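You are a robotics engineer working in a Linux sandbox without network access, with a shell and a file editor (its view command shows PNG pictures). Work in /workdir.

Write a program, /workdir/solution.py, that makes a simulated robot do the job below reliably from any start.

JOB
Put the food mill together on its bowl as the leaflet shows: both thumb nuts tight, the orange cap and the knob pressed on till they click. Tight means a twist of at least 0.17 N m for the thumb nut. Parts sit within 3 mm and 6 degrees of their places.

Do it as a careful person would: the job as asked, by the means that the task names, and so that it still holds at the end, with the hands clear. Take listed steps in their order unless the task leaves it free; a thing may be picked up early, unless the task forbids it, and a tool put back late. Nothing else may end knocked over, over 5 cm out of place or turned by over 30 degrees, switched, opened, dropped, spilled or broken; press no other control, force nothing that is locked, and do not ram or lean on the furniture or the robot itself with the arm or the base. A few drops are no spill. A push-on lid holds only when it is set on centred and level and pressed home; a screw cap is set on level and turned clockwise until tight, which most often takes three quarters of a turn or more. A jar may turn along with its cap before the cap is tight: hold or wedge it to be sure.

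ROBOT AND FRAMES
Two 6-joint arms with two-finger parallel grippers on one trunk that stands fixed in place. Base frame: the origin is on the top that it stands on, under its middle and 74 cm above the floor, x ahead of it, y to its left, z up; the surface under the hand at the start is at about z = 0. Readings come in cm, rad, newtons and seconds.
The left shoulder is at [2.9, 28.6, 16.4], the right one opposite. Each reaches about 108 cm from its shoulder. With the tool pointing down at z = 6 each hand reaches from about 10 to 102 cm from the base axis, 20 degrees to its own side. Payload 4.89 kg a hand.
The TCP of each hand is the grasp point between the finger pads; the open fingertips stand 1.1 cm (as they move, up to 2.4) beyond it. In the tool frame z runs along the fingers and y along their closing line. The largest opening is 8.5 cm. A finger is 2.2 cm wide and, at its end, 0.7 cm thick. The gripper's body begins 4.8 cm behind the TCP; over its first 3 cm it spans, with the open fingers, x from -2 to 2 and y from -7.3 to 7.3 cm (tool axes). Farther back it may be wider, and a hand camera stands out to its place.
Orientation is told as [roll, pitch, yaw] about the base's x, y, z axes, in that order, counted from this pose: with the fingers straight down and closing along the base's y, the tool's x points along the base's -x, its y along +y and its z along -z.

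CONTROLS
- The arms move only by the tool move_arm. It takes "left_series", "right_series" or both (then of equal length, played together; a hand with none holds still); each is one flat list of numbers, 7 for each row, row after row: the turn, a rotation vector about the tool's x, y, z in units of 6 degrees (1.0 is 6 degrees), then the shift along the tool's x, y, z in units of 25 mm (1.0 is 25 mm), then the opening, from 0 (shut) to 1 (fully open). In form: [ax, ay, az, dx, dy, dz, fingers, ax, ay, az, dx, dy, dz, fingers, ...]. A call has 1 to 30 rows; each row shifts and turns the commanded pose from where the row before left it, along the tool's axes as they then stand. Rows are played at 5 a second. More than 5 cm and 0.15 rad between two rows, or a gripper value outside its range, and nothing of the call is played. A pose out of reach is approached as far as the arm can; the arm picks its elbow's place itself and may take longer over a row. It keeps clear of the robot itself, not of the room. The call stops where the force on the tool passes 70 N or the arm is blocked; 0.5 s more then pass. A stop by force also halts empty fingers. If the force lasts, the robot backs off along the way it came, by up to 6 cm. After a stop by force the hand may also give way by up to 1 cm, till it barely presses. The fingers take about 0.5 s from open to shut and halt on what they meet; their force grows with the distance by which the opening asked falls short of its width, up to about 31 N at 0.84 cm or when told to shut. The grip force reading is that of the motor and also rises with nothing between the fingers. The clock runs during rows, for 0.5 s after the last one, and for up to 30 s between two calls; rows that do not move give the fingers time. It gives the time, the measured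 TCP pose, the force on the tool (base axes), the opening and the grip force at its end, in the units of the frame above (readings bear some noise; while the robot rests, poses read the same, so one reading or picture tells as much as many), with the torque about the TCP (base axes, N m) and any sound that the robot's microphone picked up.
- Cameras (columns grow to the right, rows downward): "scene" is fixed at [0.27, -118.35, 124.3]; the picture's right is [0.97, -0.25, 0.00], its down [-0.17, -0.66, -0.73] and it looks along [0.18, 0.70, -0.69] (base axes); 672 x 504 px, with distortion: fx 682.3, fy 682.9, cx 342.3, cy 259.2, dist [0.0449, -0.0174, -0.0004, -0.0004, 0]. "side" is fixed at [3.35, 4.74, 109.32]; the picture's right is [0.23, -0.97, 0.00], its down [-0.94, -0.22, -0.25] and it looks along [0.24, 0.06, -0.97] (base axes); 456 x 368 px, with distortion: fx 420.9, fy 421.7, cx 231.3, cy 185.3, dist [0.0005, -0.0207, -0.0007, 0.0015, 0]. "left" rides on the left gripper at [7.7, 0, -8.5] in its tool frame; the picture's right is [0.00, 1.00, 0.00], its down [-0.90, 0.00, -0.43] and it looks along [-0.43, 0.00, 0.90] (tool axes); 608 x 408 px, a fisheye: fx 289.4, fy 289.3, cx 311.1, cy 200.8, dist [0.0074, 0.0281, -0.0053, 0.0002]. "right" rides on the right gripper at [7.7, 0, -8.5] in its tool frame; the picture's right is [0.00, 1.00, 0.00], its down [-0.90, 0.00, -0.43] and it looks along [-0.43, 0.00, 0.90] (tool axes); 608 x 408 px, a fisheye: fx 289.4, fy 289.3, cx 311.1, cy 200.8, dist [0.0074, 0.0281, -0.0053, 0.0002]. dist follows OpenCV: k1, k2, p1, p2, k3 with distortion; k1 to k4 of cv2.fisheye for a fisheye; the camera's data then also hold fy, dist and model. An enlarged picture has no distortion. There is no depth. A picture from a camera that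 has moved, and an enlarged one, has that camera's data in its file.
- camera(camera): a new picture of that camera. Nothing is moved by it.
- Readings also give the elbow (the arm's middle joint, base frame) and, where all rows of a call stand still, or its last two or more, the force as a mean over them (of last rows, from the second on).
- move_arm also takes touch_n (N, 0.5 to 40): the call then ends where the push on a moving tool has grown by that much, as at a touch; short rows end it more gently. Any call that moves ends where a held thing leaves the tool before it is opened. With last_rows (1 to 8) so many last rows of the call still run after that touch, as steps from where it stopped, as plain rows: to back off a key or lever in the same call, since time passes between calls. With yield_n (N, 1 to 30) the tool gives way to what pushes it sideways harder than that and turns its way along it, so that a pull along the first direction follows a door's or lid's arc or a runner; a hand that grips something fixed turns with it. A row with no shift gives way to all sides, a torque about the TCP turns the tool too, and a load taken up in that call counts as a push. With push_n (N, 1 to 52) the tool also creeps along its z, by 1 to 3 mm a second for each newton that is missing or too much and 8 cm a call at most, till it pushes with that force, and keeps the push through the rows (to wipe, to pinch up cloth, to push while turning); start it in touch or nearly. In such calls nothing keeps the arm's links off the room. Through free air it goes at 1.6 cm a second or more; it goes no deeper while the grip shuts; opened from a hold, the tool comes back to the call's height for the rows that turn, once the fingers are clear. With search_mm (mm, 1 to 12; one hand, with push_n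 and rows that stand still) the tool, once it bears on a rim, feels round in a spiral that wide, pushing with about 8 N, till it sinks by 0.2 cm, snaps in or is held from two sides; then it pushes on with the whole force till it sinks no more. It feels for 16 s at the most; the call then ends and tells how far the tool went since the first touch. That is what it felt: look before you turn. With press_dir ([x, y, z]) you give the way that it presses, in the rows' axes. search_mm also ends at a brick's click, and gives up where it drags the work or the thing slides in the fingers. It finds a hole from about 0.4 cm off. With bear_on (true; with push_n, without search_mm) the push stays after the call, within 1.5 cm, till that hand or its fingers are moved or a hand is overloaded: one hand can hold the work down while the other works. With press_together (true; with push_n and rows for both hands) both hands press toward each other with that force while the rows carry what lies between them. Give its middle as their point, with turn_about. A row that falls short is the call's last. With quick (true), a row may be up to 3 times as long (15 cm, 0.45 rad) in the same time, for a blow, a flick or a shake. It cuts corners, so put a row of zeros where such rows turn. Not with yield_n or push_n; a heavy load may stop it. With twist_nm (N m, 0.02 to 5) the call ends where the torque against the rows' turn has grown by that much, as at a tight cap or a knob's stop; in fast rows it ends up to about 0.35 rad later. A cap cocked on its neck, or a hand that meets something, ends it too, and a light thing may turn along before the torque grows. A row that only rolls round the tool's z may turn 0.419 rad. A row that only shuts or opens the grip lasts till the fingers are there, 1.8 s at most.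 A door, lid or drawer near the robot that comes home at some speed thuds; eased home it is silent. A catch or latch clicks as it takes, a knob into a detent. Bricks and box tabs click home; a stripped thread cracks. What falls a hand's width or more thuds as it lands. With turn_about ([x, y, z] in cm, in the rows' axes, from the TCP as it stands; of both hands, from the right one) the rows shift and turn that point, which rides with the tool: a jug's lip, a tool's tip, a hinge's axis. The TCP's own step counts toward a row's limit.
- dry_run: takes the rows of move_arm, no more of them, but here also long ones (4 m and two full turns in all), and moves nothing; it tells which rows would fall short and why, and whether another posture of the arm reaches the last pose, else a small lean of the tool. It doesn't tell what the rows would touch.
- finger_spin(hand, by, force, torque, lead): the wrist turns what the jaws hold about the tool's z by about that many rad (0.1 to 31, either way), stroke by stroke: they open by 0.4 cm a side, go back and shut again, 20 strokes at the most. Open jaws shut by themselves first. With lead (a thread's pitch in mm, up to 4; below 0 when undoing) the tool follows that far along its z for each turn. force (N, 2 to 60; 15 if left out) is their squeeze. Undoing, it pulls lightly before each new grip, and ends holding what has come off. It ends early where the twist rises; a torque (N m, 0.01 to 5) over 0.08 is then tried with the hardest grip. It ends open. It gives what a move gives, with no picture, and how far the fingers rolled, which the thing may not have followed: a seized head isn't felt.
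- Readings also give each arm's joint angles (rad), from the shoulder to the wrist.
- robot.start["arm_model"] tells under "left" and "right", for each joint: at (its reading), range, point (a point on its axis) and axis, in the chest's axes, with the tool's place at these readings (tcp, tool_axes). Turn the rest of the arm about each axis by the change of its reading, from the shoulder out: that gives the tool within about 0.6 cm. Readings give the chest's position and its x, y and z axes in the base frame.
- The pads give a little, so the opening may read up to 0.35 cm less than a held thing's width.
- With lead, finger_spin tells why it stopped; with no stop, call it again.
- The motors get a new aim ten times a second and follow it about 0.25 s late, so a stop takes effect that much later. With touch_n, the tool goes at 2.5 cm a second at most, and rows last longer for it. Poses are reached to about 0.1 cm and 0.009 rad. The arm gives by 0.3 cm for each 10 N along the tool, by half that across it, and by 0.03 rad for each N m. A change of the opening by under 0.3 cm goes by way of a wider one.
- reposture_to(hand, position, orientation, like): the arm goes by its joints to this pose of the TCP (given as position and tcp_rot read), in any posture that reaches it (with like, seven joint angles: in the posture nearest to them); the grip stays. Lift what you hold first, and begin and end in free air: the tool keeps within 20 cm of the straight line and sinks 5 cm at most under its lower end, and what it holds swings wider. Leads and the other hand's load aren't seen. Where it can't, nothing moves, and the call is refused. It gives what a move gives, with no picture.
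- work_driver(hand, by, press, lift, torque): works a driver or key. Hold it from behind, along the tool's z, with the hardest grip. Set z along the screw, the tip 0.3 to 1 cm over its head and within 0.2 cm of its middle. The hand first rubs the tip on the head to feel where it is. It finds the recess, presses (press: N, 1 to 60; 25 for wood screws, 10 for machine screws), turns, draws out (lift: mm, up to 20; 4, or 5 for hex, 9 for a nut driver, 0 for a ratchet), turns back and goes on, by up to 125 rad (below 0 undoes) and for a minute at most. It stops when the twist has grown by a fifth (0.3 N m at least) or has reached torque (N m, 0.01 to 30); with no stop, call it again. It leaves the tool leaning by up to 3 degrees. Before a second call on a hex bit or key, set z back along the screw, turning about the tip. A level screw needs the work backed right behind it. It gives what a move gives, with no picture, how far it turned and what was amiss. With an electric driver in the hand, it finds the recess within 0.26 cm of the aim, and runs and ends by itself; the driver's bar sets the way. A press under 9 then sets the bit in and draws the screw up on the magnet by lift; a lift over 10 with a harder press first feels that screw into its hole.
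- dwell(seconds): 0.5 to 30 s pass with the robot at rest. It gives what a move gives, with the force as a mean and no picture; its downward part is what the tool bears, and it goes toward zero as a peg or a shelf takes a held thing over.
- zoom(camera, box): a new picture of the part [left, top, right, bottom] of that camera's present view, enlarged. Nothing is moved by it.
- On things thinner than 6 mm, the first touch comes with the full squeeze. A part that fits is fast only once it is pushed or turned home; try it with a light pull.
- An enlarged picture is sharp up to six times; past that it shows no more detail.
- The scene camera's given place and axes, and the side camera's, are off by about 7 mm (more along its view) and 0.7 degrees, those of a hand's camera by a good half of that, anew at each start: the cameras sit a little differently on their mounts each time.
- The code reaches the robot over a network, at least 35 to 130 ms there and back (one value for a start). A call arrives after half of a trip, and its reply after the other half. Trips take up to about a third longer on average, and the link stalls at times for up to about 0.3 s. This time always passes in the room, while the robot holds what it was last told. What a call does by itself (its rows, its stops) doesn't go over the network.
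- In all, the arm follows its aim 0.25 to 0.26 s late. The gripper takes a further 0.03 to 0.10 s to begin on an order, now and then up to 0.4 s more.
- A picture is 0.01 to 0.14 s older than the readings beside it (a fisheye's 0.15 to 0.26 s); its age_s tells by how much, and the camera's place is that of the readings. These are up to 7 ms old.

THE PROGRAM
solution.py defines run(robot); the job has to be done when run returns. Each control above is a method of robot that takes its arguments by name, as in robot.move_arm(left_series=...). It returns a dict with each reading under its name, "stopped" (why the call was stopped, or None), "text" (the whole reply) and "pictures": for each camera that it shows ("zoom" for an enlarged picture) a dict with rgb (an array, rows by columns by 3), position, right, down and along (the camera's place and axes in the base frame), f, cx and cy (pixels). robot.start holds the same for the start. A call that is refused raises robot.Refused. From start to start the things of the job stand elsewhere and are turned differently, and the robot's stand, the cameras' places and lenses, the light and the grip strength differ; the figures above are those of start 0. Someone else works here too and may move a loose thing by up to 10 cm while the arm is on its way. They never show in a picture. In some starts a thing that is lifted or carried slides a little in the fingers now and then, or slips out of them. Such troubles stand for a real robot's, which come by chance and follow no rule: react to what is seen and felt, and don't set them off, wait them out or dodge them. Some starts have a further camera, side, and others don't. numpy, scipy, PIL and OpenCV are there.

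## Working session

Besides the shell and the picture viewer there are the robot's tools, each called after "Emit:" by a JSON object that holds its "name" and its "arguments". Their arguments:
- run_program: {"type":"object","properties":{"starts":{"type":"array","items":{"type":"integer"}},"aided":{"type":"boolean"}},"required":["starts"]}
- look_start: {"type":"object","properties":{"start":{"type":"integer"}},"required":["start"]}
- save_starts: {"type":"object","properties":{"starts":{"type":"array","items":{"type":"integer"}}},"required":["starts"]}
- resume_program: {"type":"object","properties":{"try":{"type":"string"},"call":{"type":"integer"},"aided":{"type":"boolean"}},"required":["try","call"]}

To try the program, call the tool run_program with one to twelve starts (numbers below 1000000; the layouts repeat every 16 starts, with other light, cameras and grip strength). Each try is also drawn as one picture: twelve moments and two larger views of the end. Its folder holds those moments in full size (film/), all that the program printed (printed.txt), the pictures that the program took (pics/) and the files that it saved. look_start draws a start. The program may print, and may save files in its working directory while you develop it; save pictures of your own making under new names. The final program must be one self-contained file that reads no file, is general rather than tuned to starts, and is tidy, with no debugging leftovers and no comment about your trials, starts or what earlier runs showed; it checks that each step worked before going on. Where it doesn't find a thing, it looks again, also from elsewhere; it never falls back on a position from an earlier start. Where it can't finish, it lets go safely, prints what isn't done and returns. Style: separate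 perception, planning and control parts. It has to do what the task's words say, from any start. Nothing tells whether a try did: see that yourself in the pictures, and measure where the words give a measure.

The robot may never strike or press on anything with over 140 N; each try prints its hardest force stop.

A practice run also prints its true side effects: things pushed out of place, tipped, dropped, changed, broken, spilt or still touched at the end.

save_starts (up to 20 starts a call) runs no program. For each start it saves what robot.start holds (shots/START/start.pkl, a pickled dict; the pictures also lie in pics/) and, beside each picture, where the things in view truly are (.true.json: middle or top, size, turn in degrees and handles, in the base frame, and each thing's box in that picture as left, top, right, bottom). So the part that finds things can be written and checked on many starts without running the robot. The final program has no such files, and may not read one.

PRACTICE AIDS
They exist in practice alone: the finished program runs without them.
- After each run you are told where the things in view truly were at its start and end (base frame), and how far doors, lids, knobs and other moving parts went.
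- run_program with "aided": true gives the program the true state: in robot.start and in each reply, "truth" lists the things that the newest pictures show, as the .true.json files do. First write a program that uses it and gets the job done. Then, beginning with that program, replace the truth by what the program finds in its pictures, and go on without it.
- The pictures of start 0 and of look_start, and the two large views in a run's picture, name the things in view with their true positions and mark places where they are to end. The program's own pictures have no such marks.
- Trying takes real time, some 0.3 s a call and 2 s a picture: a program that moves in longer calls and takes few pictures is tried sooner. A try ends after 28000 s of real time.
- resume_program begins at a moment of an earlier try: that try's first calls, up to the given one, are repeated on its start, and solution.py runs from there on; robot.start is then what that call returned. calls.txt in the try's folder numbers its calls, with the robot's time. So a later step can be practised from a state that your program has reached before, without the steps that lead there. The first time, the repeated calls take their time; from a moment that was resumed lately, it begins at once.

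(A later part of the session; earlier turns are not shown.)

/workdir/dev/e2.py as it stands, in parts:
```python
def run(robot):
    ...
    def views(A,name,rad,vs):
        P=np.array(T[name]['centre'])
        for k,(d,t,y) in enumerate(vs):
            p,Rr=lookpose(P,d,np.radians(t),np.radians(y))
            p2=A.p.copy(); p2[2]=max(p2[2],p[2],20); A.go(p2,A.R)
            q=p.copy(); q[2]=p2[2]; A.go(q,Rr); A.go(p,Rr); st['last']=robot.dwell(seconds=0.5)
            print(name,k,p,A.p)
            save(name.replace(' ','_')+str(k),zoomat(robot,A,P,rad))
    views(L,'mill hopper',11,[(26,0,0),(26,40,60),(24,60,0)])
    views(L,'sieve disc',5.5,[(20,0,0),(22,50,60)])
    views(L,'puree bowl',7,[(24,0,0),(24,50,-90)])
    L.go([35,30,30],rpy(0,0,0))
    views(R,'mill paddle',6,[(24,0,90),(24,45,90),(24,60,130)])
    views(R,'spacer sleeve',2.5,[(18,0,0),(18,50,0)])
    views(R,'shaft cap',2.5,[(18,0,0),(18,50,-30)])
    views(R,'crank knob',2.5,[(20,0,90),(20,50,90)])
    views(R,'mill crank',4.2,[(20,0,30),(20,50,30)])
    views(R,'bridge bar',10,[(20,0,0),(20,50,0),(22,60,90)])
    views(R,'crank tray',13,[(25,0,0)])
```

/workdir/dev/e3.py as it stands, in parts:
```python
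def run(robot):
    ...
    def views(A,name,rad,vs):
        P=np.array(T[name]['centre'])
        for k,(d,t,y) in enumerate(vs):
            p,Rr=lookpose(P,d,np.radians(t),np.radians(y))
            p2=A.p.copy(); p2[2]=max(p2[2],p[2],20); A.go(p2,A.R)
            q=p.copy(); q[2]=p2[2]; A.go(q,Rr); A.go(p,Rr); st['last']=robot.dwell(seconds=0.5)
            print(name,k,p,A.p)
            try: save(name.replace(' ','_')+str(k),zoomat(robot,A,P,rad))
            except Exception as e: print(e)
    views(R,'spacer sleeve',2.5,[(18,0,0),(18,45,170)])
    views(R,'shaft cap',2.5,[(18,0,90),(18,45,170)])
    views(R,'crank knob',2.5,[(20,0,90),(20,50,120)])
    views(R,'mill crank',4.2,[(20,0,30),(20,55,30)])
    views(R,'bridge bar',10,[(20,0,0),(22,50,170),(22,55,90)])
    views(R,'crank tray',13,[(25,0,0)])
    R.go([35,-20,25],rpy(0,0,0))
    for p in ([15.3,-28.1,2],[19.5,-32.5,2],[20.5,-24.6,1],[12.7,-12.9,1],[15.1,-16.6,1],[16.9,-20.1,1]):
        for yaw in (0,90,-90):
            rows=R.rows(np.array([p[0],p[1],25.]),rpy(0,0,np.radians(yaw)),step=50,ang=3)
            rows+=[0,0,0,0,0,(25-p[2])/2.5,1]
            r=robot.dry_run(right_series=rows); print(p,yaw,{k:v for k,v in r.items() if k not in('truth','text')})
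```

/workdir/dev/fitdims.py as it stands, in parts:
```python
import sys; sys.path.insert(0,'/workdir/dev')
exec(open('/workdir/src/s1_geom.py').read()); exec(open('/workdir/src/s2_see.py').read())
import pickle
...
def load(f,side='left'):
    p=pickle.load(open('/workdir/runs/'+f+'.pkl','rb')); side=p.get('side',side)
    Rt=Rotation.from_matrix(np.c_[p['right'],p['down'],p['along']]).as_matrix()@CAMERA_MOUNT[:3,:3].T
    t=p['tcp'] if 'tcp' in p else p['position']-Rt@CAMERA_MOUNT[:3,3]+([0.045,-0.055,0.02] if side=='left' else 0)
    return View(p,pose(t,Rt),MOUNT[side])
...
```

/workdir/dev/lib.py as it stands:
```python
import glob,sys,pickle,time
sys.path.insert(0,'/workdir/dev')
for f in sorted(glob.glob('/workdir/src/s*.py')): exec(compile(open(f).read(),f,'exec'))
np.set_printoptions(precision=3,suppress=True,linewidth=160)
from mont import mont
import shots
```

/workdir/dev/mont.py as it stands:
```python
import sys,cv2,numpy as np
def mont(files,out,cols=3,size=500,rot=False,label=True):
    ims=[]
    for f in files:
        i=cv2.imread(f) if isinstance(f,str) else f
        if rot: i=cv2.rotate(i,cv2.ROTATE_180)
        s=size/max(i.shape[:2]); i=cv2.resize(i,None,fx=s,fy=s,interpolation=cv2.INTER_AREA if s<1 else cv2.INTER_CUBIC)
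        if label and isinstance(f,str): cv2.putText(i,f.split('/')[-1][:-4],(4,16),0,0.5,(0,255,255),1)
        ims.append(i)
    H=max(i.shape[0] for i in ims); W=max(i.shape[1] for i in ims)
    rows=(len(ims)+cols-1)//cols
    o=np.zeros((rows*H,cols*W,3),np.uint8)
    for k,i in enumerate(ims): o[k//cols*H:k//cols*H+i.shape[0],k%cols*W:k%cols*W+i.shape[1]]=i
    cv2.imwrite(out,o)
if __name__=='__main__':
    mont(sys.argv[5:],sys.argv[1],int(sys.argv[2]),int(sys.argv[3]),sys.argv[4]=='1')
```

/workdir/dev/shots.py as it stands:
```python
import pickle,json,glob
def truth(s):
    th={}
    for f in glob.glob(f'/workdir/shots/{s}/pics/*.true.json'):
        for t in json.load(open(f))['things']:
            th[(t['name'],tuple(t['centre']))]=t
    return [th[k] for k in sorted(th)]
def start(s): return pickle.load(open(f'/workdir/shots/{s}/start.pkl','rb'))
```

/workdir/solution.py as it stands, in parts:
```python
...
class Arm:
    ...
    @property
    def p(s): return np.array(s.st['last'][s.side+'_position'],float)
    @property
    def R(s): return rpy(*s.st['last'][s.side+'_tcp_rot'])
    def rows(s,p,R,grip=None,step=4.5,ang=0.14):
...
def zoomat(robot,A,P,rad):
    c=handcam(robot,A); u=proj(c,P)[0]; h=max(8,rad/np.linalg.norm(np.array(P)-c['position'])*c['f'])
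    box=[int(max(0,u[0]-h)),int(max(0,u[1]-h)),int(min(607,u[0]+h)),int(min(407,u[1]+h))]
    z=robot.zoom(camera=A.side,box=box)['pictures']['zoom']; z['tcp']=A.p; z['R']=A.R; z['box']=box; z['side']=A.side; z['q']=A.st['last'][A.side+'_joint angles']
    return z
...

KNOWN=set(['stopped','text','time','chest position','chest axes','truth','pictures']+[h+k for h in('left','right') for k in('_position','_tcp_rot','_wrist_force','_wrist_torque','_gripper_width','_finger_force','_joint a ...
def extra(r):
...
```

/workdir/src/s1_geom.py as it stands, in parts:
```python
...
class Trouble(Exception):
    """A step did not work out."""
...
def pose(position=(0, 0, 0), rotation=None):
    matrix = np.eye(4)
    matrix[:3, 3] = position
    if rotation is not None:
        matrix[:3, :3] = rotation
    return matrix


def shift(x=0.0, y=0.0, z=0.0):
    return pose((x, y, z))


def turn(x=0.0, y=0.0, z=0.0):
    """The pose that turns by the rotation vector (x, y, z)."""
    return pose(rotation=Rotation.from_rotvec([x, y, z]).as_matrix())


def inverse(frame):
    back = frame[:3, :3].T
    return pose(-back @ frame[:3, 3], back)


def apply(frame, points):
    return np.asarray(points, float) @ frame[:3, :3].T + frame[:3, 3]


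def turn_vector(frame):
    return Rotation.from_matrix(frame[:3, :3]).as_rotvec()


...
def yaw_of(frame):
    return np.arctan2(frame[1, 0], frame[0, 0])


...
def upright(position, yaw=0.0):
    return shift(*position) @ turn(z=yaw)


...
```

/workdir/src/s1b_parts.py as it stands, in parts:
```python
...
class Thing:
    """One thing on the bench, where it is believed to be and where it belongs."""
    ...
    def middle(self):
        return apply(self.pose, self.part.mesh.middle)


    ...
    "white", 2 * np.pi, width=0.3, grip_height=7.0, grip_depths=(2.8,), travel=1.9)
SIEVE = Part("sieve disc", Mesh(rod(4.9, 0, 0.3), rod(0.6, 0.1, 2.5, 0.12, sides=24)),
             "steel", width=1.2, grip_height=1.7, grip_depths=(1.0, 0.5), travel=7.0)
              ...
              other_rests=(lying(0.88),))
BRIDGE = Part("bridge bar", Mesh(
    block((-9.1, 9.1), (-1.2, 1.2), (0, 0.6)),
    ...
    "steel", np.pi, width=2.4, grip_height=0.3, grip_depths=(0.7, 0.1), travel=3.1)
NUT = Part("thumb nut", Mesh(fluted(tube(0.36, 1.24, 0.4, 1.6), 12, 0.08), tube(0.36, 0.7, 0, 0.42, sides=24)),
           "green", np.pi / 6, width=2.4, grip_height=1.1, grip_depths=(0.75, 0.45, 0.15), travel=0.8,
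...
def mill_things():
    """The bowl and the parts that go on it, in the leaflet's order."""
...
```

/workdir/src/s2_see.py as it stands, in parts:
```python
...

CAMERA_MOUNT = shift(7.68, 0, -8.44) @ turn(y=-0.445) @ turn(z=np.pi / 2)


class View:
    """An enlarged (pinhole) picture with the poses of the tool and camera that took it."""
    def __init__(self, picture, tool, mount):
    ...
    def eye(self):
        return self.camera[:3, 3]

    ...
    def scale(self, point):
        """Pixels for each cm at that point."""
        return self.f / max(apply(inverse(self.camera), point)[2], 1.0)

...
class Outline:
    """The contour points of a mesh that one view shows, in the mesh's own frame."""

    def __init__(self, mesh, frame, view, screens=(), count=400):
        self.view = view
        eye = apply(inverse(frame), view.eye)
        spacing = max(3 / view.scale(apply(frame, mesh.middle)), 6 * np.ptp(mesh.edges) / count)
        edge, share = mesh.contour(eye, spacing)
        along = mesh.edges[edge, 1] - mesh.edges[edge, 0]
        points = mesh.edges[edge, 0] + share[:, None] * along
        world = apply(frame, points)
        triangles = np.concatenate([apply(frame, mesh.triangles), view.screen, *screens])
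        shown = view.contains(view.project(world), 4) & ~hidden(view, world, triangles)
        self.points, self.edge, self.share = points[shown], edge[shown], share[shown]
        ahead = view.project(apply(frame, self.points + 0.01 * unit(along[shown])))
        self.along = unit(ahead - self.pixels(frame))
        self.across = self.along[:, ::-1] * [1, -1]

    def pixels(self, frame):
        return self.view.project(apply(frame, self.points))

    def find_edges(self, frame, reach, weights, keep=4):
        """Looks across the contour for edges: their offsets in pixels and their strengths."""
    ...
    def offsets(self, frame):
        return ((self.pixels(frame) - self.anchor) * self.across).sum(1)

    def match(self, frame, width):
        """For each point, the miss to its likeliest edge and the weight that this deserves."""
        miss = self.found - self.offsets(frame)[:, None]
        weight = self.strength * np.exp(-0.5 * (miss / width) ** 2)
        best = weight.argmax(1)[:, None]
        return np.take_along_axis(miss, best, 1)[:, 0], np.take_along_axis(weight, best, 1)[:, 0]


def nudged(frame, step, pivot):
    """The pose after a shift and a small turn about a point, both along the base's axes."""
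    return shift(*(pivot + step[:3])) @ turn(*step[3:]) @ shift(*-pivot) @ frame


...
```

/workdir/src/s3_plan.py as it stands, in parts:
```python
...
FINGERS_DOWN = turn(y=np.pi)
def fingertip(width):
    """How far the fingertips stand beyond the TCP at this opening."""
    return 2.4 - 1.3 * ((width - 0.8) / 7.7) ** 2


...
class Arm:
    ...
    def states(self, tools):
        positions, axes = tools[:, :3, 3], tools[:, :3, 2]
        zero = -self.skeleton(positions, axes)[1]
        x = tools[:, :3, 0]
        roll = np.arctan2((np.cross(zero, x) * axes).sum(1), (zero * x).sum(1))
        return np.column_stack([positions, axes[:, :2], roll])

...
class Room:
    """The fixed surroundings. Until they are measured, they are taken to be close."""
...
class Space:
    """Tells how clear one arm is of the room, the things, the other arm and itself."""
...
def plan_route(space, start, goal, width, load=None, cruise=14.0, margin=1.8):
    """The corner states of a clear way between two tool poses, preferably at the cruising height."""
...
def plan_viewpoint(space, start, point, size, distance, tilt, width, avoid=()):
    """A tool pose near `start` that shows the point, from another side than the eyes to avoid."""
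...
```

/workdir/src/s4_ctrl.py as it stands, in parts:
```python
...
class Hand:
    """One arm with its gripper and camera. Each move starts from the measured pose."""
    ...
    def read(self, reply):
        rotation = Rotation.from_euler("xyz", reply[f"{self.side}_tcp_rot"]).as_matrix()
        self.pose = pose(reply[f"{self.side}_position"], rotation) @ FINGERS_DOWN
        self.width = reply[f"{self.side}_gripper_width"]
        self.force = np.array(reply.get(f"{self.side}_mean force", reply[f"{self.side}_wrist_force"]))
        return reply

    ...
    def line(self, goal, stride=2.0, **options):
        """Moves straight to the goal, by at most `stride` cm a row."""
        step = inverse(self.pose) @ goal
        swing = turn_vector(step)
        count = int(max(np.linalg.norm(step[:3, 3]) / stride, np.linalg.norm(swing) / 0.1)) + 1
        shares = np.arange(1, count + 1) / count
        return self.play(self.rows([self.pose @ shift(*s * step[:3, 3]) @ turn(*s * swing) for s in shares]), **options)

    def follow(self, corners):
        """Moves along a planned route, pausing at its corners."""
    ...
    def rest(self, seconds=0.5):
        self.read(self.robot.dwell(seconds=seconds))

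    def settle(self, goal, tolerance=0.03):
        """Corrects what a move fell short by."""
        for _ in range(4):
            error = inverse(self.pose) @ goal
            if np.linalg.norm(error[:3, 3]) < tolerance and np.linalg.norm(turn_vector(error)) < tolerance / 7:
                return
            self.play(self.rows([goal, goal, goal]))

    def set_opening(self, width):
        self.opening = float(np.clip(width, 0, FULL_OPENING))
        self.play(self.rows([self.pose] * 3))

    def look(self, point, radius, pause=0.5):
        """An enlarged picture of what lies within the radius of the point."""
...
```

```bash
cd /workdir && python3 - <<'E'
s=open('src/s2_see.py').read()
i=s.index('def nudged(')
s=s[:i]+'''def nudged(frame, step, basis):
    """The pose after a shift and a small turn, both given in the basis frame."""
    return basis @ shift(*step[:3]) @ turn(*step[3:6]) @ inverse(basis) @ frame


def track(part, placing, spread, views, reach):
    """Finds the parameters of `placing(parameters, view)` that lay the part's contours on edges.

    `spread` is their uncertainty about zero, and `reach` is how far the edges are looked for.
    Also returns, for each view, the share of the contour that was found.
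    """
    spread = np.asarray(spread, float)
    step = np.zeros(len(spread))
    for span in (reach, reach / 2.5, 0.0):
        tracked = []
        for view in views:
            frame = placing(step, view)
            outline = Outline(part.mesh, frame, view)
            if len(outline.points) >= 8:
                window = max(5, int(span * view.scale(apply(frame, part.mesh.middle))))
                outline.find_edges(frame, window, TONE_WEIGHTS.get(part.tint, (1, 2, 2)))
                slope = [outline.offsets(placing(step + probe, view)) / 1e-4 for probe in 1e-4 * np.eye(len(step))]
                tracked.append((outline, window, np.transpose(slope)))
        for narrowing in (0.7, 0.7, 0.5, 0.5, 0.35, 0.35, 0.3, 0.3):
            normal, pull = np.diag(spread ** -2.0), -step / spread ** 2
            for outline, window, slope in tracked:
                miss, weight = outline.match(placing(step, outline.view), narrowing * window)
                weight = weight * 25 / len(miss)
                normal += slope.T @ (slope * weight[:, None])
                pull += slope.T @ (weight * miss)
            step = step + np.linalg.solve(normal, pull)
    shares = {o.view: o.match(placing(step, o.view), 2.0)[1].mean() for o, _, _ in tracked}
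    return step, np.array([shares.get(view, 0.0) for view in views])


def fit_pose(part, guess, views, spread, reach=0.4, basis=None):
    """The part's pose in the views, and the share of its contour that each of them shows.

    The spread is along and about the axes of the basis, or else the base's, at the part's middle.
    """
    if basis is None:
        basis = pose(apply(guess, part.mesh.middle))
    step, shares = track(part, lambda step, _: nudged(guess, step, basis), spread, views, reach)
    return nudged(guess, step, basis), shares


def fit_mount(part, guess, views, spread):
    """Where the camera sits on the hand, from several views of one part."""
    basis = pose(apply(guess, part.mesh.middle))

    def placing(step, view):
        camera = nudged(view.camera, step[6:], view.camera)
        return view.camera @ inverse(camera) @ nudged(guess, step, basis)

    step, shares = track(part, placing, [*spread, 0.4, 0.4, 0.4, 0.01, 0.01, 0.01], views, reach=1.0)
    mount = inverse(views[0].tool) @ nudged(views[0].camera, step[6:], views[0].camera)
    return mount, nudged(guess, step, basis), shares
'''
s=s.replace("def __init__(self, mesh, frame, view, screens=(), count=400):","def __init__(self, mesh, frame, view, count=400):").replace("view.screen, *screens]","view.screen]")
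s=s.replace('''turn(z=np.pi / 2)
''','''turn(z=np.pi / 2)
TONE_WEIGHTS = {"green": (0.6, 2, 3), "orange": (0.6, 2, 3)}
''',1)
open('src/s2_see.py','w').write(s)
E
cd dev && cat >> lib.py <<'E'
def oldload(f,side='left',mount=None):
    p=pickle.load(open('/workdir/runs/'+f+'.pkl','rb'))
    Rt=Rotation.from_matrix(np.c_[p['right'],p['down'],p['along']]).as_matrix()@CAMERA_MOUNT[:3,:3].T
    return View(p,pose(p['tcp'],Rt),CAMERA_MOUNT if mount is None else mount)
def draw(mesh,frame,view,im=None,col=(0,0,255)):
    if im is None: im=np.clip(view.rgb[:,:,::-1]*1.2,0,255).astype(np.uint8).copy()
    o=Outline(mesh,frame,view)
    for u in o.pixels(frame): cv2.circle(im,(int(round(u[0]*8)),int(round(u[1]*8))),8,col,-1,cv2.LINE_AA,3)
    return im
def show(T): return '['+' '.join('%.3f'%x for x in T[:3,3])+'] lean(%.1f %.1f) yaw %.1f'%(*np.degrees(T[:2,2]),np.degrees(yaw_of(T)))
def err(T): return 'd[%.3f %.3f %.3f] r[%.2f %.2f %.2f]'%(*T[:3,3],*np.degrees(turn_vector(T)))
E
python3 - <<'E'
from lib import *
import os
p=pickle.load(open('/workdir/runs/006_start0/sv00.pkl','rb')); print(p.keys())
OLD=pose((7.7, 0, -8.45), Rotation.from_matrix(np.array([[0, -0.9022, -0.4313], [1, 0, 0], [0, -0.4313, 0.9022]])).as_matrix())
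fix=pose(rotation=CAMERA_MOUNT[:3,:3]@OLD[:3,:3].T)
ref={'left':fix@OLD@pose([-0.068,0.292,-0.233],Rotation.from_rotvec(np.radians([0.408,-0.306,-0.136])).as_matrix()),'right':fix@np.load('right0.npy')}
def test(side,files):
    vs=[oldload(f) for f in files]; t=time.time()
    m,f,sh=fit_mount(SIEVE,upright([35.9,24.5,.4]),vs,(1,1,.3,.003,.003,1e-4))
    P=np.array([[0,0,2],[0,0,6],[0,3,4],[3,0,10]])
    print(side,len(vs),err(inverse(ref[side])@m),show(f),sh.round(2),'%.1fs'%(time.time()-t)); print('   ',(apply(m@inverse(ref[side]),P)-P).ravel())
test('right',[f'007_start0/sv{k:02d}' for k in range(5)])
if 'tcp' in p:
    test('left',[f'006_start0/sv{k:02d}' for k in range(14)])
    test('left',[f'006_start0/sv{k:02d}' for k in range(0,14,3)])
    test('left',[f'006_start0/sv{k:02d}' for k in range(1,14,3)])
E
cat e4.py | head -30; cat e5.py | head -30
```

```text
dict_keys(['position', 'right', 'down', 'along', 'f', 'cx', 'cy', 'age_s', 'rgb', 'tcp', 'R', 'box', 'side', 'q'])
right 5 d[-0.040 -0.013 0.084] r[-0.01 0.12 -0.09] [35.602 24.863 0.390] lean(0.0 -0.0) yaw 0.0 [0.86 0.85 0.82 0.89 0.91] 0.8s
    [-0.027 -0.01   0.081 -0.028 -0.005  0.081 -0.021 -0.008  0.077 -0.029 -0.007  0.081]
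left 14 d[-0.005 0.013 0.048] r[0.06 0.03 -0.07] [35.599 24.869 0.375] lean(0.0 -0.1) yaw 0.0 [0.91 0.83 0.7  0.91 0.88 0.85 0.9  0.89 0.78 0.82 0.84 0.83 0.82 0.92] 1.6s
    [-0.02   0.004  0.046 -0.015  0.003  0.046 -0.014  0.004  0.046 -0.011 -0.001  0.043]
left 5 d[-0.028 -0.001 0.057] r[0.07 0.15 -0.27] [35.590 24.875 0.385] lean(0.1 0.0) yaw -0.0 [0.95 0.95 0.94 0.83 0.86] 0.3s
    [-0.01   0.016  0.061 -0.005  0.017  0.061  0.009  0.016  0.06   0.     0.003  0.057]
left 5 d[-0.002 -0.045 0.151] r[0.02 0.01 -0.05] [35.603 24.867 0.264] lean(0.1 -0.1) yaw 0.0 [0.83 0.88 0.9  0.85 0.93] 0.4s
    [-0.019  0.001  0.159 -0.018  0.     0.159 -0.016  0.001  0.16  -0.016 -0.004  0.158]
def run(robot):
    st={'last':robot.start}
    L=Arm(robot,'left',st); R=Arm(robot,'right',st)
    R.go([33,-35,25],rpy(0,0,0)); print(R.err())
    for i in range(4): R.dwell(); print(R.err())
    for d in ([0,0,-5],[.05,0,0],[.05,0,0],[.05,0,0],[-.05,0,0],[-.05,0,0],[-.05,0,0],[0,.05,0],[0,.05,0],[0,-.05,0],[0,-.05,0],[0,0,-5],[0,0,5],[0,10,0],[0,0,-5],[0,-10,0],[0,0,5]):
        R.go(R.cp+d,R.cR); e=R.err(); R.dwell(); print(d,e,R.err())
    R.go([33,-40,25],rpy(0,0,0))
    P=np.array([35.6,24.8,0.7])
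    k=0
    for d,t,y,off in [(20,10,0,10),(20,25,0,25),(20,40,0,40),(26,5,0,5),(16,25,-45,25),(20,25,-90,25),(20,10,-90,10),(20,25,-150,25),(22,45,-90,20),(20,25,45,25),(20,25,90,25),(22,45,90,20),(22,45,0,15),(20,-5,0,-5)]:
        p,Rr=lookpose(P,d,np.radians(t),np.radians(y),off)
        if abs(Rot.from_matrix(L.cR.T@Rr).magnitude())>2.5: L.go(L.cp,rpy(0,0,0))
        L.go([L.cp[0],L.cp[1],max(L.cp[2],15)],L.cR); L.go([p[0],p[1],max(15,p[2])],Rr); L.go(p,Rr); L.dwell(1.0); print(p,L.err())
        save(f'sv{k:02d}',zoomat(robot,L,P,5.5)); 
        c=robot.camera(camera='left')['pictures']['left']; c['tcp']=L.p; c['R']=L.R; save(f'fish{k:02d}',c); k+=1
    L.go([35,25,25],rpy(0,0,0)); 
    for g in (1,0.5,0.25,0):
        L.go(L.cp,L.cR,g); L.dwell(1); print(g,st['last']['left_gripper_width'],st['last']['left_finger_force'])
        save(f'fing{int(g*100):03d}',zoomat(robot,L,L.p,5.5))
def run(robot):
    st={'last':robot.start}
    L=Arm(robot,'left',st); R=Arm(robot,'right',st)
    def view(A,name,P,rad,d,t,y,off,zs=15):
        p,Rr=lookpose(P,d,np.radians(t),np.radians(y),off)
        if abs(Rot.from_matrix(A.cR.T@Rr).magnitude())>2.5: A.go(A.cp,rpy(0,0,0))
        A.go([A.cp[0],A.cp[1],max(A.cp[2],zs)],A.cR); A.go([p[0],p[1],max(zs,p[2])],Rr); A.go(p,Rr); A.dwell(0.5); print(name,p,A.err())
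        try: save(name,zoomat(robot,A,P,rad))
        except Exception as e: print(e)
    R.go([33,-35,25],rpy(0,0,0))
    H=[40.1,42.0,5]
    view(L,'hop0',H,10,26,15,45,15,20); view(L,'hop1',H,10,27,62,70,22,20); view(L,'hop2',[40.1,42,4],7,24,72,100,25,20)
    view(L,'hop3',[45.1,36.3,8],2.2,18,60,60,20,20); view(L,'hop4',[46,47,5],5,22,30,60,20,20)
    view(L,'nut0',[44.4,12.8,0.8],1.8,18,15,0,15); view(L,'nut1',[44.4,12.8,0.8],1.8,18,60,-60,25)
    view(L,'crank0',[42.7,1.8,1],4,18,15,0,15); view(L,'crank1',[42.7,1.8,1],4,18,60,-60,25)
    L.go([30,20,25],rpy(0,0,0))
    P=[13.4,-11.3,3]
    view(L,'pad0',P,5.5,24,10,-90,10,20);view(L,'pad1',[13.4,-11.3,4.5],5.5,24,65,-120,25,20);view(L,'pad2',[13.4,-11.3,8],2,20,65,-120,25,20)
    L.go([30,20,25],rpy(0,0,-1)); L.go([25,55,28],rpy(0,0,0)); L.dwell()
    R.go([33,-10,25],rpy(0,0,0))
    view(R,'pad3',[13.4,-11.3,3],5.5,24,60,160,25,20); view(R,'pad4',[13.4,-11.3,8.5],1.5,20,25,160,25,20)
    R.go([33,0,25],rpy(0,0,0))
    P=np.array([35.6,24.8,0.7])
    for k,(d,t,y,off) in enumerate([(20,25,0,25),(20,25,90,25),(20,45,90,20),(20,15,170,15),(20,25,-60,25)]):
        view(R,f'sv{k:02d}',P,5.5,d,t,y,off)
    R.go([27,9,25],rpy(0,0,0))
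    print('slow descents')
    for rep in range(2):
        R.go([27,9,22],rpy(0,0,0)); T=np.array([27,9,22.]); print('start',R.err())
        for i in range(8):
```

```bash
cd /workdir && cat >> src/s3_plan.py <<'E'
FINGER_PLAY = 1.7
LIFT = 3.0


def grips_on(part, pitches=(0,)):
    """Tool poses in the part's frame from which it can be gripped, and what speaks against each."""
    if part is HOPPER:
        along_wall = shift(0, 6.46, 0) @ shift(z=part.grip_height) @ turn(x=-0.24)
        frames = [turn(z=a) @ along_wall @ turn(z=flip) for a in np.radians([0, 20, -20, 45, -45, 135, -135])
                  for flip in (0, np.pi)]
    else:
        yaws = (0, 180) if part in (BRIDGE, CRANK) else range(0, 360, 15)
        frames = [shift(z=part.grip_height) @ turn(z=yaw) for yaw in np.radians(yaws)]
    grips, costs = [], []
    for frame, pitch, (rank, depth) in itertools.product(frames, pitches, enumerate(part.grip_depths)):
        grips.append(frame @ turn(y=np.radians(pitch)) @ FINGERS_DOWN @ shift(z=depth - fingertip(part.width)))
        costs.append(15 * rank + abs(pitch) / 2)
    return np.array(grips), np.array(costs, float)


def stand_off(part):
    """How far the open hand backs away from a grip to be clear of the part."""
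    return part.mesh.high[2] - part.grip_height + part.grip_depths[0] + 2.5


def grip_costs(space, tools, part, lift):
    """What speaks against gripping or letting go at each tool pose; infinite where it is blocked."""
    opening = part.width + FINGER_PLAY
    gaps = space.gaps(tools, opening)
    for share in (1, 0.5):
        for moved in (tools @ shift(z=-share * stand_off(part)), shift(z=share * lift) @ tools):
            free = gaps > 0.12
            if free.any():
                gaps[free] = np.minimum(gaps[free], space.gaps(moved[free], opening))
    body = space.gaps(tools @ shift(z=-stand_off(part)), opening)
    roll = np.abs(space.arm.states(tools)[:, 5])
    costs = 40 * np.maximum(0.35 - gaps, 0) + 8 * np.maximum(2 - body, 0) + 3 * roll
    return np.where(gaps > 0.12, costs, np.inf)
E
cat > dev/wrap.py <<'E'


# ---- development wrapper ----
import pickle, time, traceback
np.set_printoptions(precision=3, suppress=True, linewidth=170)
def show(T): return '['+' '.join('%.2f'%x for x in T[:3,3])+'] lean(%.1f %.1f) yaw %.1f'%(*np.degrees(T[:2,2]),np.degrees(yaw_of(T)))
def err(T): return 'd[%.3f %.3f %.3f] r[%.2f %.2f %.2f]'%(*T[:3,3],*np.degrees(turn_vector(T)))
def pack(r):
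    r=dict(r)
    if r.get('pictures'):
        r['pictures']={k:dict(p,rgb=cv2.imencode('.png',p['rgb'])[1]) for k,p in r['pictures'].items()}
    return r
class Recorder:
    def __init__(s,robot):
        s._r=robot; s.start=robot.start; s.Refused=robot.Refused; s.log=[('start',{},pack(robot.start))]; s.last=robot.start; s.truth={}; s.note(robot.start); s.pics=0
    def note(s,r):
        for n in {t['name'] for t in r.get('truth',[]) or []}: s.truth[n]=[t for t in r['truth'] if t['name']==n]
    def __getattr__(s,name):
        def call(**k):
            r=getattr(s._r,name)(**k); s.log.append((name,k,pack(r))); s.note(r)
            if 'time' in r: s.last=r
            if r.get('pictures'): s.pics+=1
            return r
        return call
_run=run
def run(robot):
    global REC
    REC=rec=Recorder(robot); t=time.process_time()
    try: _run(rec)
    except Exception: traceback.print_exc(); print(traceback.format_exc()[-1500:])
    finally:
        pickle.dump(rec.log,open('log.pkl','wb')); print('calls',len(rec.log),'pics',rec.pics,'sim',rec.last['time'],'cpu %.0f'%(time.process_time()-t))
E
cat > dev/x1.py <<'E'


NAMES={'puree bowl':BOWL,'mill hopper':HOPPER,'sieve disc':SIEVE,'mill paddle':PADDLE,'spacer sleeve':SLEEVE,'bridge bar':BRIDGE,'thumb nut':NUT,'mill crank':CRANK,'shaft cap':CAP,'crank knob':KNOB,'hopper tray':LARGE_TRAY,'crank tray':SMALL_TRAY}
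def true_poses(part):
    name=[n for n,p in NAMES.items() if p is part][0]
    return [upright(t['centre'],np.radians(t['yaw']))@turn(y=np.radians(t['tilt']) if part is CRANK else 0)@shift(*-part.mesh.middle) for t in REC.truth.get(name,[])]
def tru(thing):
    ps=true_poses(thing.part)
    return show(min(ps,key=lambda p:np.linalg.norm(p[:3,3]-thing.pose[:3,3]))) if ps else None
def extras(r): return {k:v for k,v in r.items() if k not in KNOWN}
KNOWN=set(['stopped','text','time','chest position','chest axes','truth','pictures']+[h+k for h in('left','right') for k in('_position','_tcp_rot','_wrist_force','_wrist_torque','_gripper_width','_finger_force','_joint angles','_elbow'," joints allow a turn about the tool's z of")])
def say(tag,hand):
    r=REC.last; s=hand.side
    print(f'  #{len(REC.log)-1} t{r["time"]:.0f}',tag,show(hand.pose@FINGERS_DOWN),'F',r[s+'_wrist_force'],'T',r[s+'_wrist_torque'],'w',hand.width,r[s+'_finger_force'],r['stopped'] or '',extras(r) or '')
class Job:
    def __init__(self, robot):
        self.robot=robot
        self.left, self.right = self.hands = Hand(robot,"left"), Hand(robot,"right")
        self.room = Room()
        self.things = mill_things()
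        self.trays = [Thing(LARGE_TRAY), Thing(SMALL_TRAY)]
    def other(self,hand): return self.left if hand is self.right else self.right
    def space(self, hand):
        other=self.other(hand)
        balls=np.concatenate(other.arm.balls(other.pose[None],other.opening)[0],1)[0]
        return Space(hand.arm,self.room,[t for t in self.things+self.trays if t.pose is not None and t is not hand.held],balls)
    def go(self,hand,goal):
        load=None
        if hand.held:
            cloud=hand.held.part.mesh.cloud; load=apply(hand.held_at,cloud[::len(cloud)//250+1])
        hand.follow(plan_route(self.space(hand),hand.pose,goal,max(hand.opening,hand.width),load))
    def park(self,hand):
        self.go(hand,shift(32,40 if hand is self.left else -42,28)@FINGERS_DOWN)
    def view(self,hand,thing,tilt,avoid=(),distance=None):
        size=thing.part.mesh.radius
        tool=plan_viewpoint(self.space(hand),hand.pose,thing.middle,size,distance or 16+size,tilt,hand.opening,avoid)
        self.go(hand,tool); return hand.look(thing.middle,size*1.05+0.8)
    def spread(self,part,xy=.5,z=.2,lean=.05,yaw=.1): return (xy,xy,z,lean,lean,yaw if part.period else 1e-4)
    def measure(self,hand,thing):
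        views=[]
        for tilt in (.3,.8):
            views.append(self.view(hand,thing,tilt,[v.eye for v in views]))
            thing.pose,q=fit_pose(thing.part,thing.pose,views,self.spread(thing.part))
        print('measure',thing.part.name,show(thing.pose),q,'| true',tru(thing)); return views
    def calibrate(self,hand,thing):
        views=[]
        for tilt in (.2,.8,.5,.8):
            views.append(self.view(hand,thing,tilt,[v.eye for v in views]))
        hand.mount,thing.pose,q=fit_mount(thing.part,thing.pose,views,self.spread(thing.part,1,.02,.003))
        print('mount',hand.side,err(inverse(CAMERA_MOUNT)@hand.mount),show(thing.pose),q)
    def goals(self,thing,yaw=None):
        seat=thing.host.pose@thing.seat
        if thing.part is HOPPER: return [upright(seat[:3,3],np.pi)]
        seat=upright(seat[:3,3],yaw_of(thing.host.pose))
        if thing.part is PADDLE: return [upright(seat[:3,3],yaw_of(self.things[1].pose))]
        period=thing.part.period or np.pi/6
        return [seat@turn(z=a) for a in np.arange(0,6.28,period)]
    def in_hand(self,hand,tag):
        thing=hand.held; guess=hand.pose@hand.held_at; m=thing.part.mesh
        view=hand.look(apply(guess,m.middle),m.radius*1.05+.8)
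        guess=view.tool@hand.held_at
        f,q=fit_pose(thing.part,guess,[view],(.15,.05,.3,.02,.06,.03 if thing.part.period else 1e-4),basis=view.tool@shift(z=1.5))
        new=inverse(view.tool)@f; print('  in hand',tag,err(shift(z=-1.5)@new@inverse(hand.held_at)@shift(z=1.5)),q,show(f),'| true',true_poses(thing.part) and show(min(true_poses(thing.part),key=lambda p:np.linalg.norm(p[:3,3]-f[:3,3]))))
        hand.held_at=new; return view
    def pick(self,hand,thing):
        part=thing.part
        views=self.measure(hand,thing)
        grips,costs=grips_on(part); space=self.space(hand)
        costs=costs+grip_costs(space,thing.pose@grips,part,LIFT)
        goals=self.goals(thing); order=np.argsort(costs)[:12]
        place=np.array([grip_costs(space,g@grips[order],part,part.travel+1) for g in goals])+costs[order]
        gi,i=np.unravel_index(place.argmin(),place.shape); print('  grip cost',costs[order[i]],place.min())
        if not np.isfinite(place.min()): raise Trouble('no grip')
        grip=grips[order[i]]; self.goal=goals[gi]
        hand.opening=part.width+FINGER_PLAY
        self.go(hand,thing.pose@grip@shift(z=-stand_off(part)))
        v=hand.look(thing.middle,part.mesh.radius*1.05+.8)
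        thing.pose,q=fit_pose(part,thing.pose,views+[v],self.spread(part)); print('  pre',show(thing.pose),q)
        tool=thing.pose@grip
        hand.line(tool@shift(z=-1),touch_n=6); hand.settle(tool@shift(z=-1)); hand.line(tool,touch_n=6); say('down '+err(inverse(tool)@hand.pose),hand)
        hand.set_opening(0); say('shut',hand)
        at=inverse(hand.pose)@thing.pose
        at=shift(y=-apply(at,grip[:3,3])[1])@at
        hand.held,hand.held_at=thing,at
        hand.line(shift(z=LIFT)@hand.pose,stride=1); say('lift',hand)
        self.in_hand(hand,'lifted')
    def hover(self,hand):
        thing=hand.held; part=thing.part; up=shift(z=part.travel+1.0)
        self.go(hand,up@self.goal@inverse(hand.held_at))
        self.in_hand(hand,'hover')
        host=thing.host; m=host.part.mesh
        v=hand.look(host.middle,m.radius*1.05+.5,pause=0)
        v.screen=np.concatenate([v.screen,apply(v.tool@hand.held_at,part.mesh.triangles)]+[apply(t.pose,t.part.mesh.triangles) for t in self.things if (t.seated or t.part is BOWL) and t is not host])
        f,q=fit_pose(host.part,host.pose,[v],self.spread(host.part,.3,.03,.01,.05)); print('  host',host.part.name,err(inverse(host.pose)@f),show(f),q,'| true',tru(host))
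        if q[0]>.3: host.pose=f
        seat=host.pose@thing.seat; self.goal=upright(seat[:3,3],yaw_of(self.goal))
        tool=self.goal@inverse(hand.held_at)
        hand.settle(up@tool); say('hover '+err(inverse(up@tool)@hand.pose),hand)
        return tool
    def lower(self,hand,tool,touch=4):
        stopped=hand.line(shift(z=-.4)@tool,stride=.4,touch_n=touch); say('lower '+err(inverse(self.goal)@hand.pose@hand.held_at),hand)
        hand.rest(); say('rest '+err(inverse(self.goal)@hand.pose@hand.held_at),hand)
    def release(self,hand):
        thing=hand.held; thing.pose=self.goal; thing.seated=True
        hand.set_opening(thing.part.width+1.2); hand.held=None; say('open',hand)
        hand.line(hand.pose@shift(z=-stand_off(thing.part)))
    def seed(self):
        self.room.back,self.room.left=74,70
        t=REC.truth['food mill leaflet'][0]; self.room.leaflet=upright([*t['centre'][:2],0],np.radians(t['yaw']+90))@shift(x=-9.65)
        for t in self.things+self.trays: t.pose=true_poses(t.part)[1 if t is self.things[7] else 0]
    def save(self,tag):
        pickle.dump(dict(things=[(t.pose,t.seated) for t in self.things+self.trays],room=self.room.__dict__,hands=[(h.mount,h.opening,self.things.index(h.held) if h.held else None,h.held_at) for h in self.hands],goal=getattr(self,'goal',None)),open(f'state_{len(REC.log)-1}_{tag}.pkl','wb')); print('SAVED',len(REC.log)-1,tag)
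def run(robot):
    job=Job(robot); job.seed(); L,R=job.hands; T=job.things
    for h in job.hands: h.line(shift(x=32-h.pose[0,3])@h.pose,stride=4)
    job.calibrate(R,T[5]); job.park(R); job.calibrate(L,T[2]); job.measure(L,T[0])
    for thing,hand in zip(T[1:6],(L,L,R,R,R)):
        if thing is T[3]: job.park(L)
        job.pick(hand,thing); tool=job.hover(hand); job.save('hover'); job.lower(hand,tool); job.release(hand); job.measure(hand,thing); job.save('done')
E
cat src/s*.py dev/x1.py dev/wrap.py > solution.py && python3 -c "import solution"
```

```text
(no output)
```

Emit:
{"name": "run_program", "arguments": {"starts": [0], "aided": true}}

```text
start 0: the program ran to its end; ended at 218 s after 144 calls; force stops 0; side effects: none; picture: runs/008_start0/film.png
truly, at the start (base frame, cm): puree bowl middle [27.5, 8.9, 3.5], turned 100.0 degrees; mill hopper middle [42.8, 44.4, 4.6], turned 131.0 degrees; sieve disc middle [35.6, 24.8, 1.7], turned -90.0 degrees; mill paddle middle [12.3, -10.9, 4.7], turned 161.0 degrees; spacer sleeve middle [25.8, -35.4, 1.8], turned -9.0 degrees; bridge bar middle [35.0, -18.0, 1.6], turned -90.0 degrees; mill crank middle [42.7, 1.8, 1.2], turned -59.0 degrees; thumb nut middle [50.6, -18.3, 0.8], turned 64.0 degrees; thumb nut middle [44.4, 12.8, 0.8], turned -160.0 degrees; shaft cap middle [30.6, -34.2, 0.8], turned 89.0 degrees; crank knob middle [26.9, -2.2, 1.7], turned 168.0 degrees; crank tray middle [38.0, -18.0, 1.2], turned -90.0 degrees; food mill leaflet middle [62.5, 7.4, 13.3], turned -91.0 degrees; hopper tray middle [39.6, 33.7, 0.6], turned -90.0 degrees
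truly, at the end (base frame, cm): puree bowl middle [27.5, 8.9, 3.5], turned 100.0 degrees; mill hopper middle [27.5, 12.3, 9.4], turned 179.0 degrees; sieve disc middle [27.5, 8.9, 6.9], turned -120.0 degrees; mill paddle middle [28.6, 8.9, 10.6], turned 180.0 degrees; spacer sleeve middle [25.8, -35.4, 1.8], turned -9.0 degrees; bridge bar middle [35.0, -18.0, 1.6], turned -90.0 degrees; mill crank middle [42.7, 1.8, 1.2], turned -59.0 degrees; thumb nut middle [50.6, -18.3, 0.8], turned 64.0 degrees; thumb nut middle [44.4, 12.8, 0.8], turned -160.0 degrees; shaft cap middle [30.6, -34.2, 0.8], turned 89.0 degrees; crank knob middle [26.9, -2.2, 1.7], turned 168.0 degrees; crank tray middle [38.0, -18.0, 1.2], turned -90.0 degrees; folded yellow baby t-shirt middle [27.0, -65.5, 3.0], turned -89.0 degrees; folded yellow baby t-shirt middle [27.8, -65.2, 1.0], turned -91.0 degrees; hopper tray middle [39.6, 33.7, 0.6], turned -90.0 degrees
 -0.051 0.029] r[0.22 0.16 -0.38] [27.49 8.90 19.62] lean(-0.3 -0.1) yaw 75.2 F [1.3, 0.9, -1.1] T [-0.03, -0.03, -0.02] w 0.97 31.3  {'left_mean force': [0.09, 0.08, 0.24], 'right_mean force': [0.07, -0.22, -0.64]}
SAVED 128 hover
  #129 t197 lower d[0.024 -0.010 0.121] r[-0.26 -0.29 -0.13] [27.45 8.90 12.27] lean(0.1 -0.6) yaw 74.7 F [-0.5, 0.4, 0.1] T [0.02, -0.01, 0.0] w 0.97 30.8 stopped in row 20 (right hand): the force on the tool changed by as much as was asked; the commanded pose now lies on the row's line, as far along as the tool got {'stopped in row 20 (right hand)': "the force on the tool changed by as much as was asked; the commanded pose now lies on the row's line, as far along as the tool got"}
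  #130 t198 rest d[0.024 0.000 0.121] r[-0.26 -0.29 -0.13] [27.45 8.89 12.27] lean(0.1 -0.6) yaw 74.7 F [0.5, 0.8, 0.2] T [0.02, 0.04, 0.02] w 0.97 31.1  {'left_mean force': [0.34, -0.14, 0.01], 'right_mean force': [0.04, 0.05, 0.4]}
  #131 t200 open [27.45 8.89 12.26] lean(0.1 -0.6) yaw 74.7 F [0.1, -0.3, -0.4] T [-0.03, 0.01, 0.01] w 2.16 0.1  {'left_mean force': [0.03, -0.07, 0.12], 'right_mean force': [0.14, 0.09, 0.13]}
measure paddle [27.44 9.00 5.93] lean(-0.1 -0.1) yaw 179.9 [0.87  0.509] | true [27.45 8.90 5.92] lean(0.0 0.0) yaw 180.0
SAVED 138 done
measure sleeve [25.74 -35.38 0.02] lean(0.2 0.2) yaw -9.0 [0.575 0.702] | true [25.80 -35.40 0.05] lean(0.0 0.0) yaw -9.0
  grip cost inf inf
Traceback (most recent call last):
  File "solution.py", line 991, in run
    try: _run(rec)
         ~~~~^^^^^
  File "solution.py", line 962, in run
    job.pick(hand,thing); tool=job.hover(hand); job.save('hover'); job.lower(hand,tool); job.release(hand); job.measure(hand,thing); job.save('done')
    ~~~~~~~~^^^^^^^^^^^^
  File "solution.py", line 916, in pick
    if not np.isfinite(place.min()): raise Trouble('no grip')
                                     ^^^^^^^^^^^^^^^^^^^^^^^^
<run_path>.Trouble: no grip
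Traceback (most recent call last):
  File "solution.py", line 991, in run
    try: _run(rec)
         ~~~~^^^^^
  File "solution.py", line 962, in run
    job.pick(hand,thing); tool=job.hover(hand); job.save('hover'); job.lower(hand,tool); job.release(hand); job.measure(hand,thing); job.save('done')
    ~~~~~~~~^^^^^^^^^^^^
  File "solution.py", line 916, in pick
    if not np.isfinite(place.min()): raise Trouble('no grip')
                                     ^^^^^^^^^^^^^^^^^^^^^^^^
<run_path>.Trouble: no grip

calls 145 pics 36 sim 218.3 cpu 17
```

```bash
cd /workdir && cut -c1-230 runs/008_start0/printed.txt | sed "s/{'left_mean force.*//; s/stopped in row \([0-9]*\).*/STOP\1/" | head -48
```

```text
mount right d[0.322 0.235 0.070] r[-0.35 0.33 0.21] [35.01 -17.96 1.29] lean(-0.1 -0.1) yaw -89.9 [0.708 0.869 0.828 0.846]
mount left d[-0.133 0.313 -0.217] r[0.45 -0.10 -0.21] [35.60 24.87 0.42] lean(0.1 -0.1) yaw -90.0 [0.931 0.846 0.768 0.827]
measure bowl [27.49 8.88 0.02] lean(-0.3 0.2) yaw 100.0 [0.75 0.62] | true [27.50 8.90 0.00] lean(0.0 0.0) yaw 100.0
measure hopper [40.23 42.21 0.38] lean(-0.1 -0.0) yaw 130.7 [0.718 0.663] | true [40.19 42.13 0.44] lean(0.0 0.0) yaw 131.0
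  grip cost 0.37073916195397794 4.782102727052927
  pre [40.22 42.21 0.37] lean(0.0 -0.1) yaw 130.8 [0.72  0.645 0.702]
  #45 t69 down d[-0.049 -0.025 0.105] r[0.01 0.37 0.14] [39.80 35.85 6.86] lean(-0.6 -13.7) yaw -4.2 F [-0.4, 0.2, -0.1] T [0.03, -0.04, 0.03] w 2.07 0.1  
  #46 t70 shut [39.73 35.85 6.91] lean(-0.6 -14.2) yaw -4.2 F [0.0, 0.8, 1.2] T [0.02, 0.03, -0.03] w 0.52 29.1  
  #47 t72 lift [39.79 35.96 9.99] lean(-0.6 -14.0) yaw -4.2 F [0.5, -0.1, -1.1] T [-0.1, 0.06, -0.03] w 0.52 29.1  
  in hand lifted d[0.018 -0.062 -0.099] r[0.59 0.07 -0.12] [0.723] [40.17 42.17 3.39] lean(0.0 0.6) yaw 130.9 | true [40.19 42.13 3.34] lean(0.0 0.0) yaw 131.0
  in hand hover d[-0.013 -0.018 0.115] r[-0.25 0.51 0.02] [0.762] [27.31 8.95 7.76] lean(0.4 0.2) yaw 179.7 | true [27.34 8.94 7.84] lean(0.0 0.0) yaw 179.0
  host bowl d[0.012 0.030 0.009] r[0.15 -0.13 0.00] [27.46 8.89 0.03] lean(-0.1 0.1) yaw 100.0 [0.761] | true [27.50 8.90 0.00] lean(0.0 0.0) yaw 100.0
  #57 t84 hover d[-0.032 0.030 -0.103] r[0.10 -0.08 0.18] [31.89 4.46 14.80] lean(9.9 -10.3) yaw 44.6 F [-0.2, 0.3, -0.2] T [-0.11, -0.04, -0.01] w 0.52 29.2  
SAVED 57 hover
  #58 t87 lower d[-0.107 0.036 -0.044] r[0.05 0.10 -0.20] [31.95 4.39 11.76] lean(9.9 -10.3) yaw 44.6 F [-0.1, 0.0, -1.6] T [-0.13, -0.09, 0.03] w 0.52 29.2 STOP9
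  #59 t88 rest d[-0.117 0.036 -0.024] r[0.05 0.10 -0.20] [31.96 4.39 11.78] lean(9.9 -10.3) yaw 44.6 F [-0.6, 0.7, -1.5] T [-0.09, -0.05, -0.02] w 0.52 29.0  
  #60 t90 open [31.96 4.39 11.78] lean(9.9 -10.3) yaw 44.6 F [0.2, -0.1, 0.0] T [-0.03, 0.0, -0.01] w 1.48 0.1  
measure hopper [27.58 8.94 5.14] lean(0.1 -0.1) yaw 179.9 [0.713 0.693] | true [27.60 8.84 5.24] lean(0.0 0.0) yaw 180.0
SAVED 67 done
measure sieve disc [35.61 24.87 0.43] lean(-0.2 0.0) yaw -90.0 [0.918 0.854] | true [35.60 24.80 0.45] lean(0.0 0.0) yaw -90.0
  grip cost 0.4191151349805087 0.844112943877287
  pre [35.61 24.87 0.43] lean(-0.0 0.0) yaw -90.0 [0.916 0.849 0.813]
  #78 t117 down d[0.029 0.104 0.002] r[-0.03 -0.13 0.01] [35.61 24.98 3.52] lean(-0.2 0.0) yaw -15.0 F [0.2, 0.7, 0.2] T [-0.02, 0.02, 0.01] w 2.87 0.1  
  #79 t119 shut [35.61 24.97 3.52] lean(-0.1 0.2) yaw -15.0 F [0.5, 0.3, 0.2] T [-0.04, -0.05, -0.01] w 1.15 30.5  
  #80 t120 lift [35.58 25.02 6.55] lean(-0.2 0.0) yaw -15.0 F [0.0, -0.1, -1.8] T [-0.02, -0.02, -0.01] w 1.15 30.9  
  in hand lifted d[-0.025 -0.003 0.005] r[0.12 0.42 -0.00] [0.824] [35.65 25.01 3.44] lean(0.3 -0.2) yaw -90.0 | true [35.60 25.00 3.45] lean(0.0 0.0) yaw -90.0
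  in hand hover d[0.031 -0.009 0.026] r[-0.20 -1.32 0.00] [0.864] [27.75 9.10 13.59] lean(-1.0 0.7) yaw -120.1 | true [27.70 9.10 13.55] lean(0.0 0.0) yaw -120.0
  host hopper d[-0.015 0.059 -0.013] r[-0.28 -0.11 -0.23] [27.59 8.88 5.13] lean(0.2 -0.4) yaw 179.6 [0.779] | true [27.60 8.84 5.24] lean(0.0 0.0) yaw 180.0
  #90 t134 hover d[-0.041 0.010 -0.069] r[-0.05 -0.07 -0.06] [27.64 8.86 16.72] lean(0.6 -0.4) yaw -45.1 F [0.6, -0.1, -1.5] T [-0.02, -0.06, -0.02] w 1.15 31.1  
SAVED 90 hover
  #91 t139 lower d[0.061 -0.076 0.078] r[0.14 0.02 0.06] [27.50 8.87 8.73] lean(0.5 -0.4) yaw -45.1 F [0.0, -0.2, 0.2] T [-0.02, 0.0, 0.03] w 1.15 30.5 STOP22
  #92 t140 rest d[0.061 -0.076 0.078] r[0.14 0.02 0.06] [27.50 8.87 8.73] lean(0.5 -0.4) yaw -45.1 F [0.0, 0.7, 0.3] T [0.0, -0.03, 0.0] w 1.15 30.8  
  #93 t141 open [27.41 8.89 8.71] lean(1.0 -0.4) yaw -45.1 F [-0.3, 0.5, -0.5] T [0.01, -0.01, 0.01] w 2.39 0.0  
measure sieve disc [27.50 8.90 5.57] lean(0.4 -0.2) yaw -120.1 [0.804 0.695] | true [27.50 8.90 5.65] lean(0.0 0.0) yaw -120.0
SAVED 100 done
measure paddle [11.19 -10.54 0.05] lean(-0.1 -0.2) yaw 161.4 [0.918 0.824] | true [11.21 -10.53 0.02] lean(0.0 0.0) yaw 161.0
  grip cost 0.0396746965291072 1.1696188448652658
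  pre [11.19 -10.53 0.05] lean(-0.1 -0.2) yaw 161.4 [0.919 0.821 0.916]
  #116 t177 down d[0.035 -0.041 0.011] r[-0.10 -0.14 0.07] [11.19 -10.61 6.34] lean(-0.1 -0.4) yaw 56.3 F [-0.3, -0.2, 0.2] T [0.0, -0.02, 0.0] w 2.66 0.0  
  #117 t178 shut [11.19 -10.61 6.35] lean(-0.1 -0.4) yaw 56.3 F [0.0, 1.3, 0.1] T [0.02, -0.01, -0.01] w 0.97 30.6  
  #118 t180 lift [11.18 -10.54 9.46] lean(-0.1 -0.4) yaw 56.3 F [0.5, -0.3, -1.0] T [0.05, 0.01, 0.01] w 0.97 31.4  
  in hand lifted d[-0.009 0.006 0.031] r[-0.02 0.01 0.02] [0.954] [11.22 -10.46 3.15] lean(-0.2 -0.3) yaw 161.4 | true [11.21 -10.53 3.12] lean(0.0 0.0) yaw 161.0
  in hand hover d[0.009 0.001 -0.038] r[-0.13 0.24 0.26] [0.921] [27.33 8.81 13.28] lean(0.5 -0.0) yaw 179.8 | true [27.35 8.80 13.22] lean(0.0 0.0) yaw -180.0
  host sieve disc d[-0.026 -0.074 -0.017] r[0.39 -0.23 -0.00] [27.45 8.96 5.56] lean(0.1 0.2) yaw -120.1 [0.771] | true [27.50 8.90 5.65] lean(0.0 0.0) yaw -120.0
  #128 t193 hover d[0.006 -0.051 0.029] r[0.22 0.16 -0.38] [27.49 8.90 19.62] lean(-0.3 -0.1) yaw 75.2 F [1.3, 0.9, -1.1] T [-0.03, -0.03, -0.02] w 0.97 31.3  
SAVED 128 hover
  #129 t197 lower d[0.024 -0.010 0.121] r[-0.26 -0.29 -0.13] [27.45 8.90 12.27] lean(0.1 -0.6) yaw 74.7 F [-0.5, 0.4, 0.1] T [0.02, -0.01, 0.0] w 0.97 30.8 STOP20
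  #130 t198 rest d[0.024 0.000 0.121] r[-0.26 -0.29 -0.13] [27.45 8.89 12.27] lean(0.1 -0.6) yaw 74.7 F [0.5, 0.8, 0.2] T [0.02, 0.04, 0.02] w 0.97 31.1  
```

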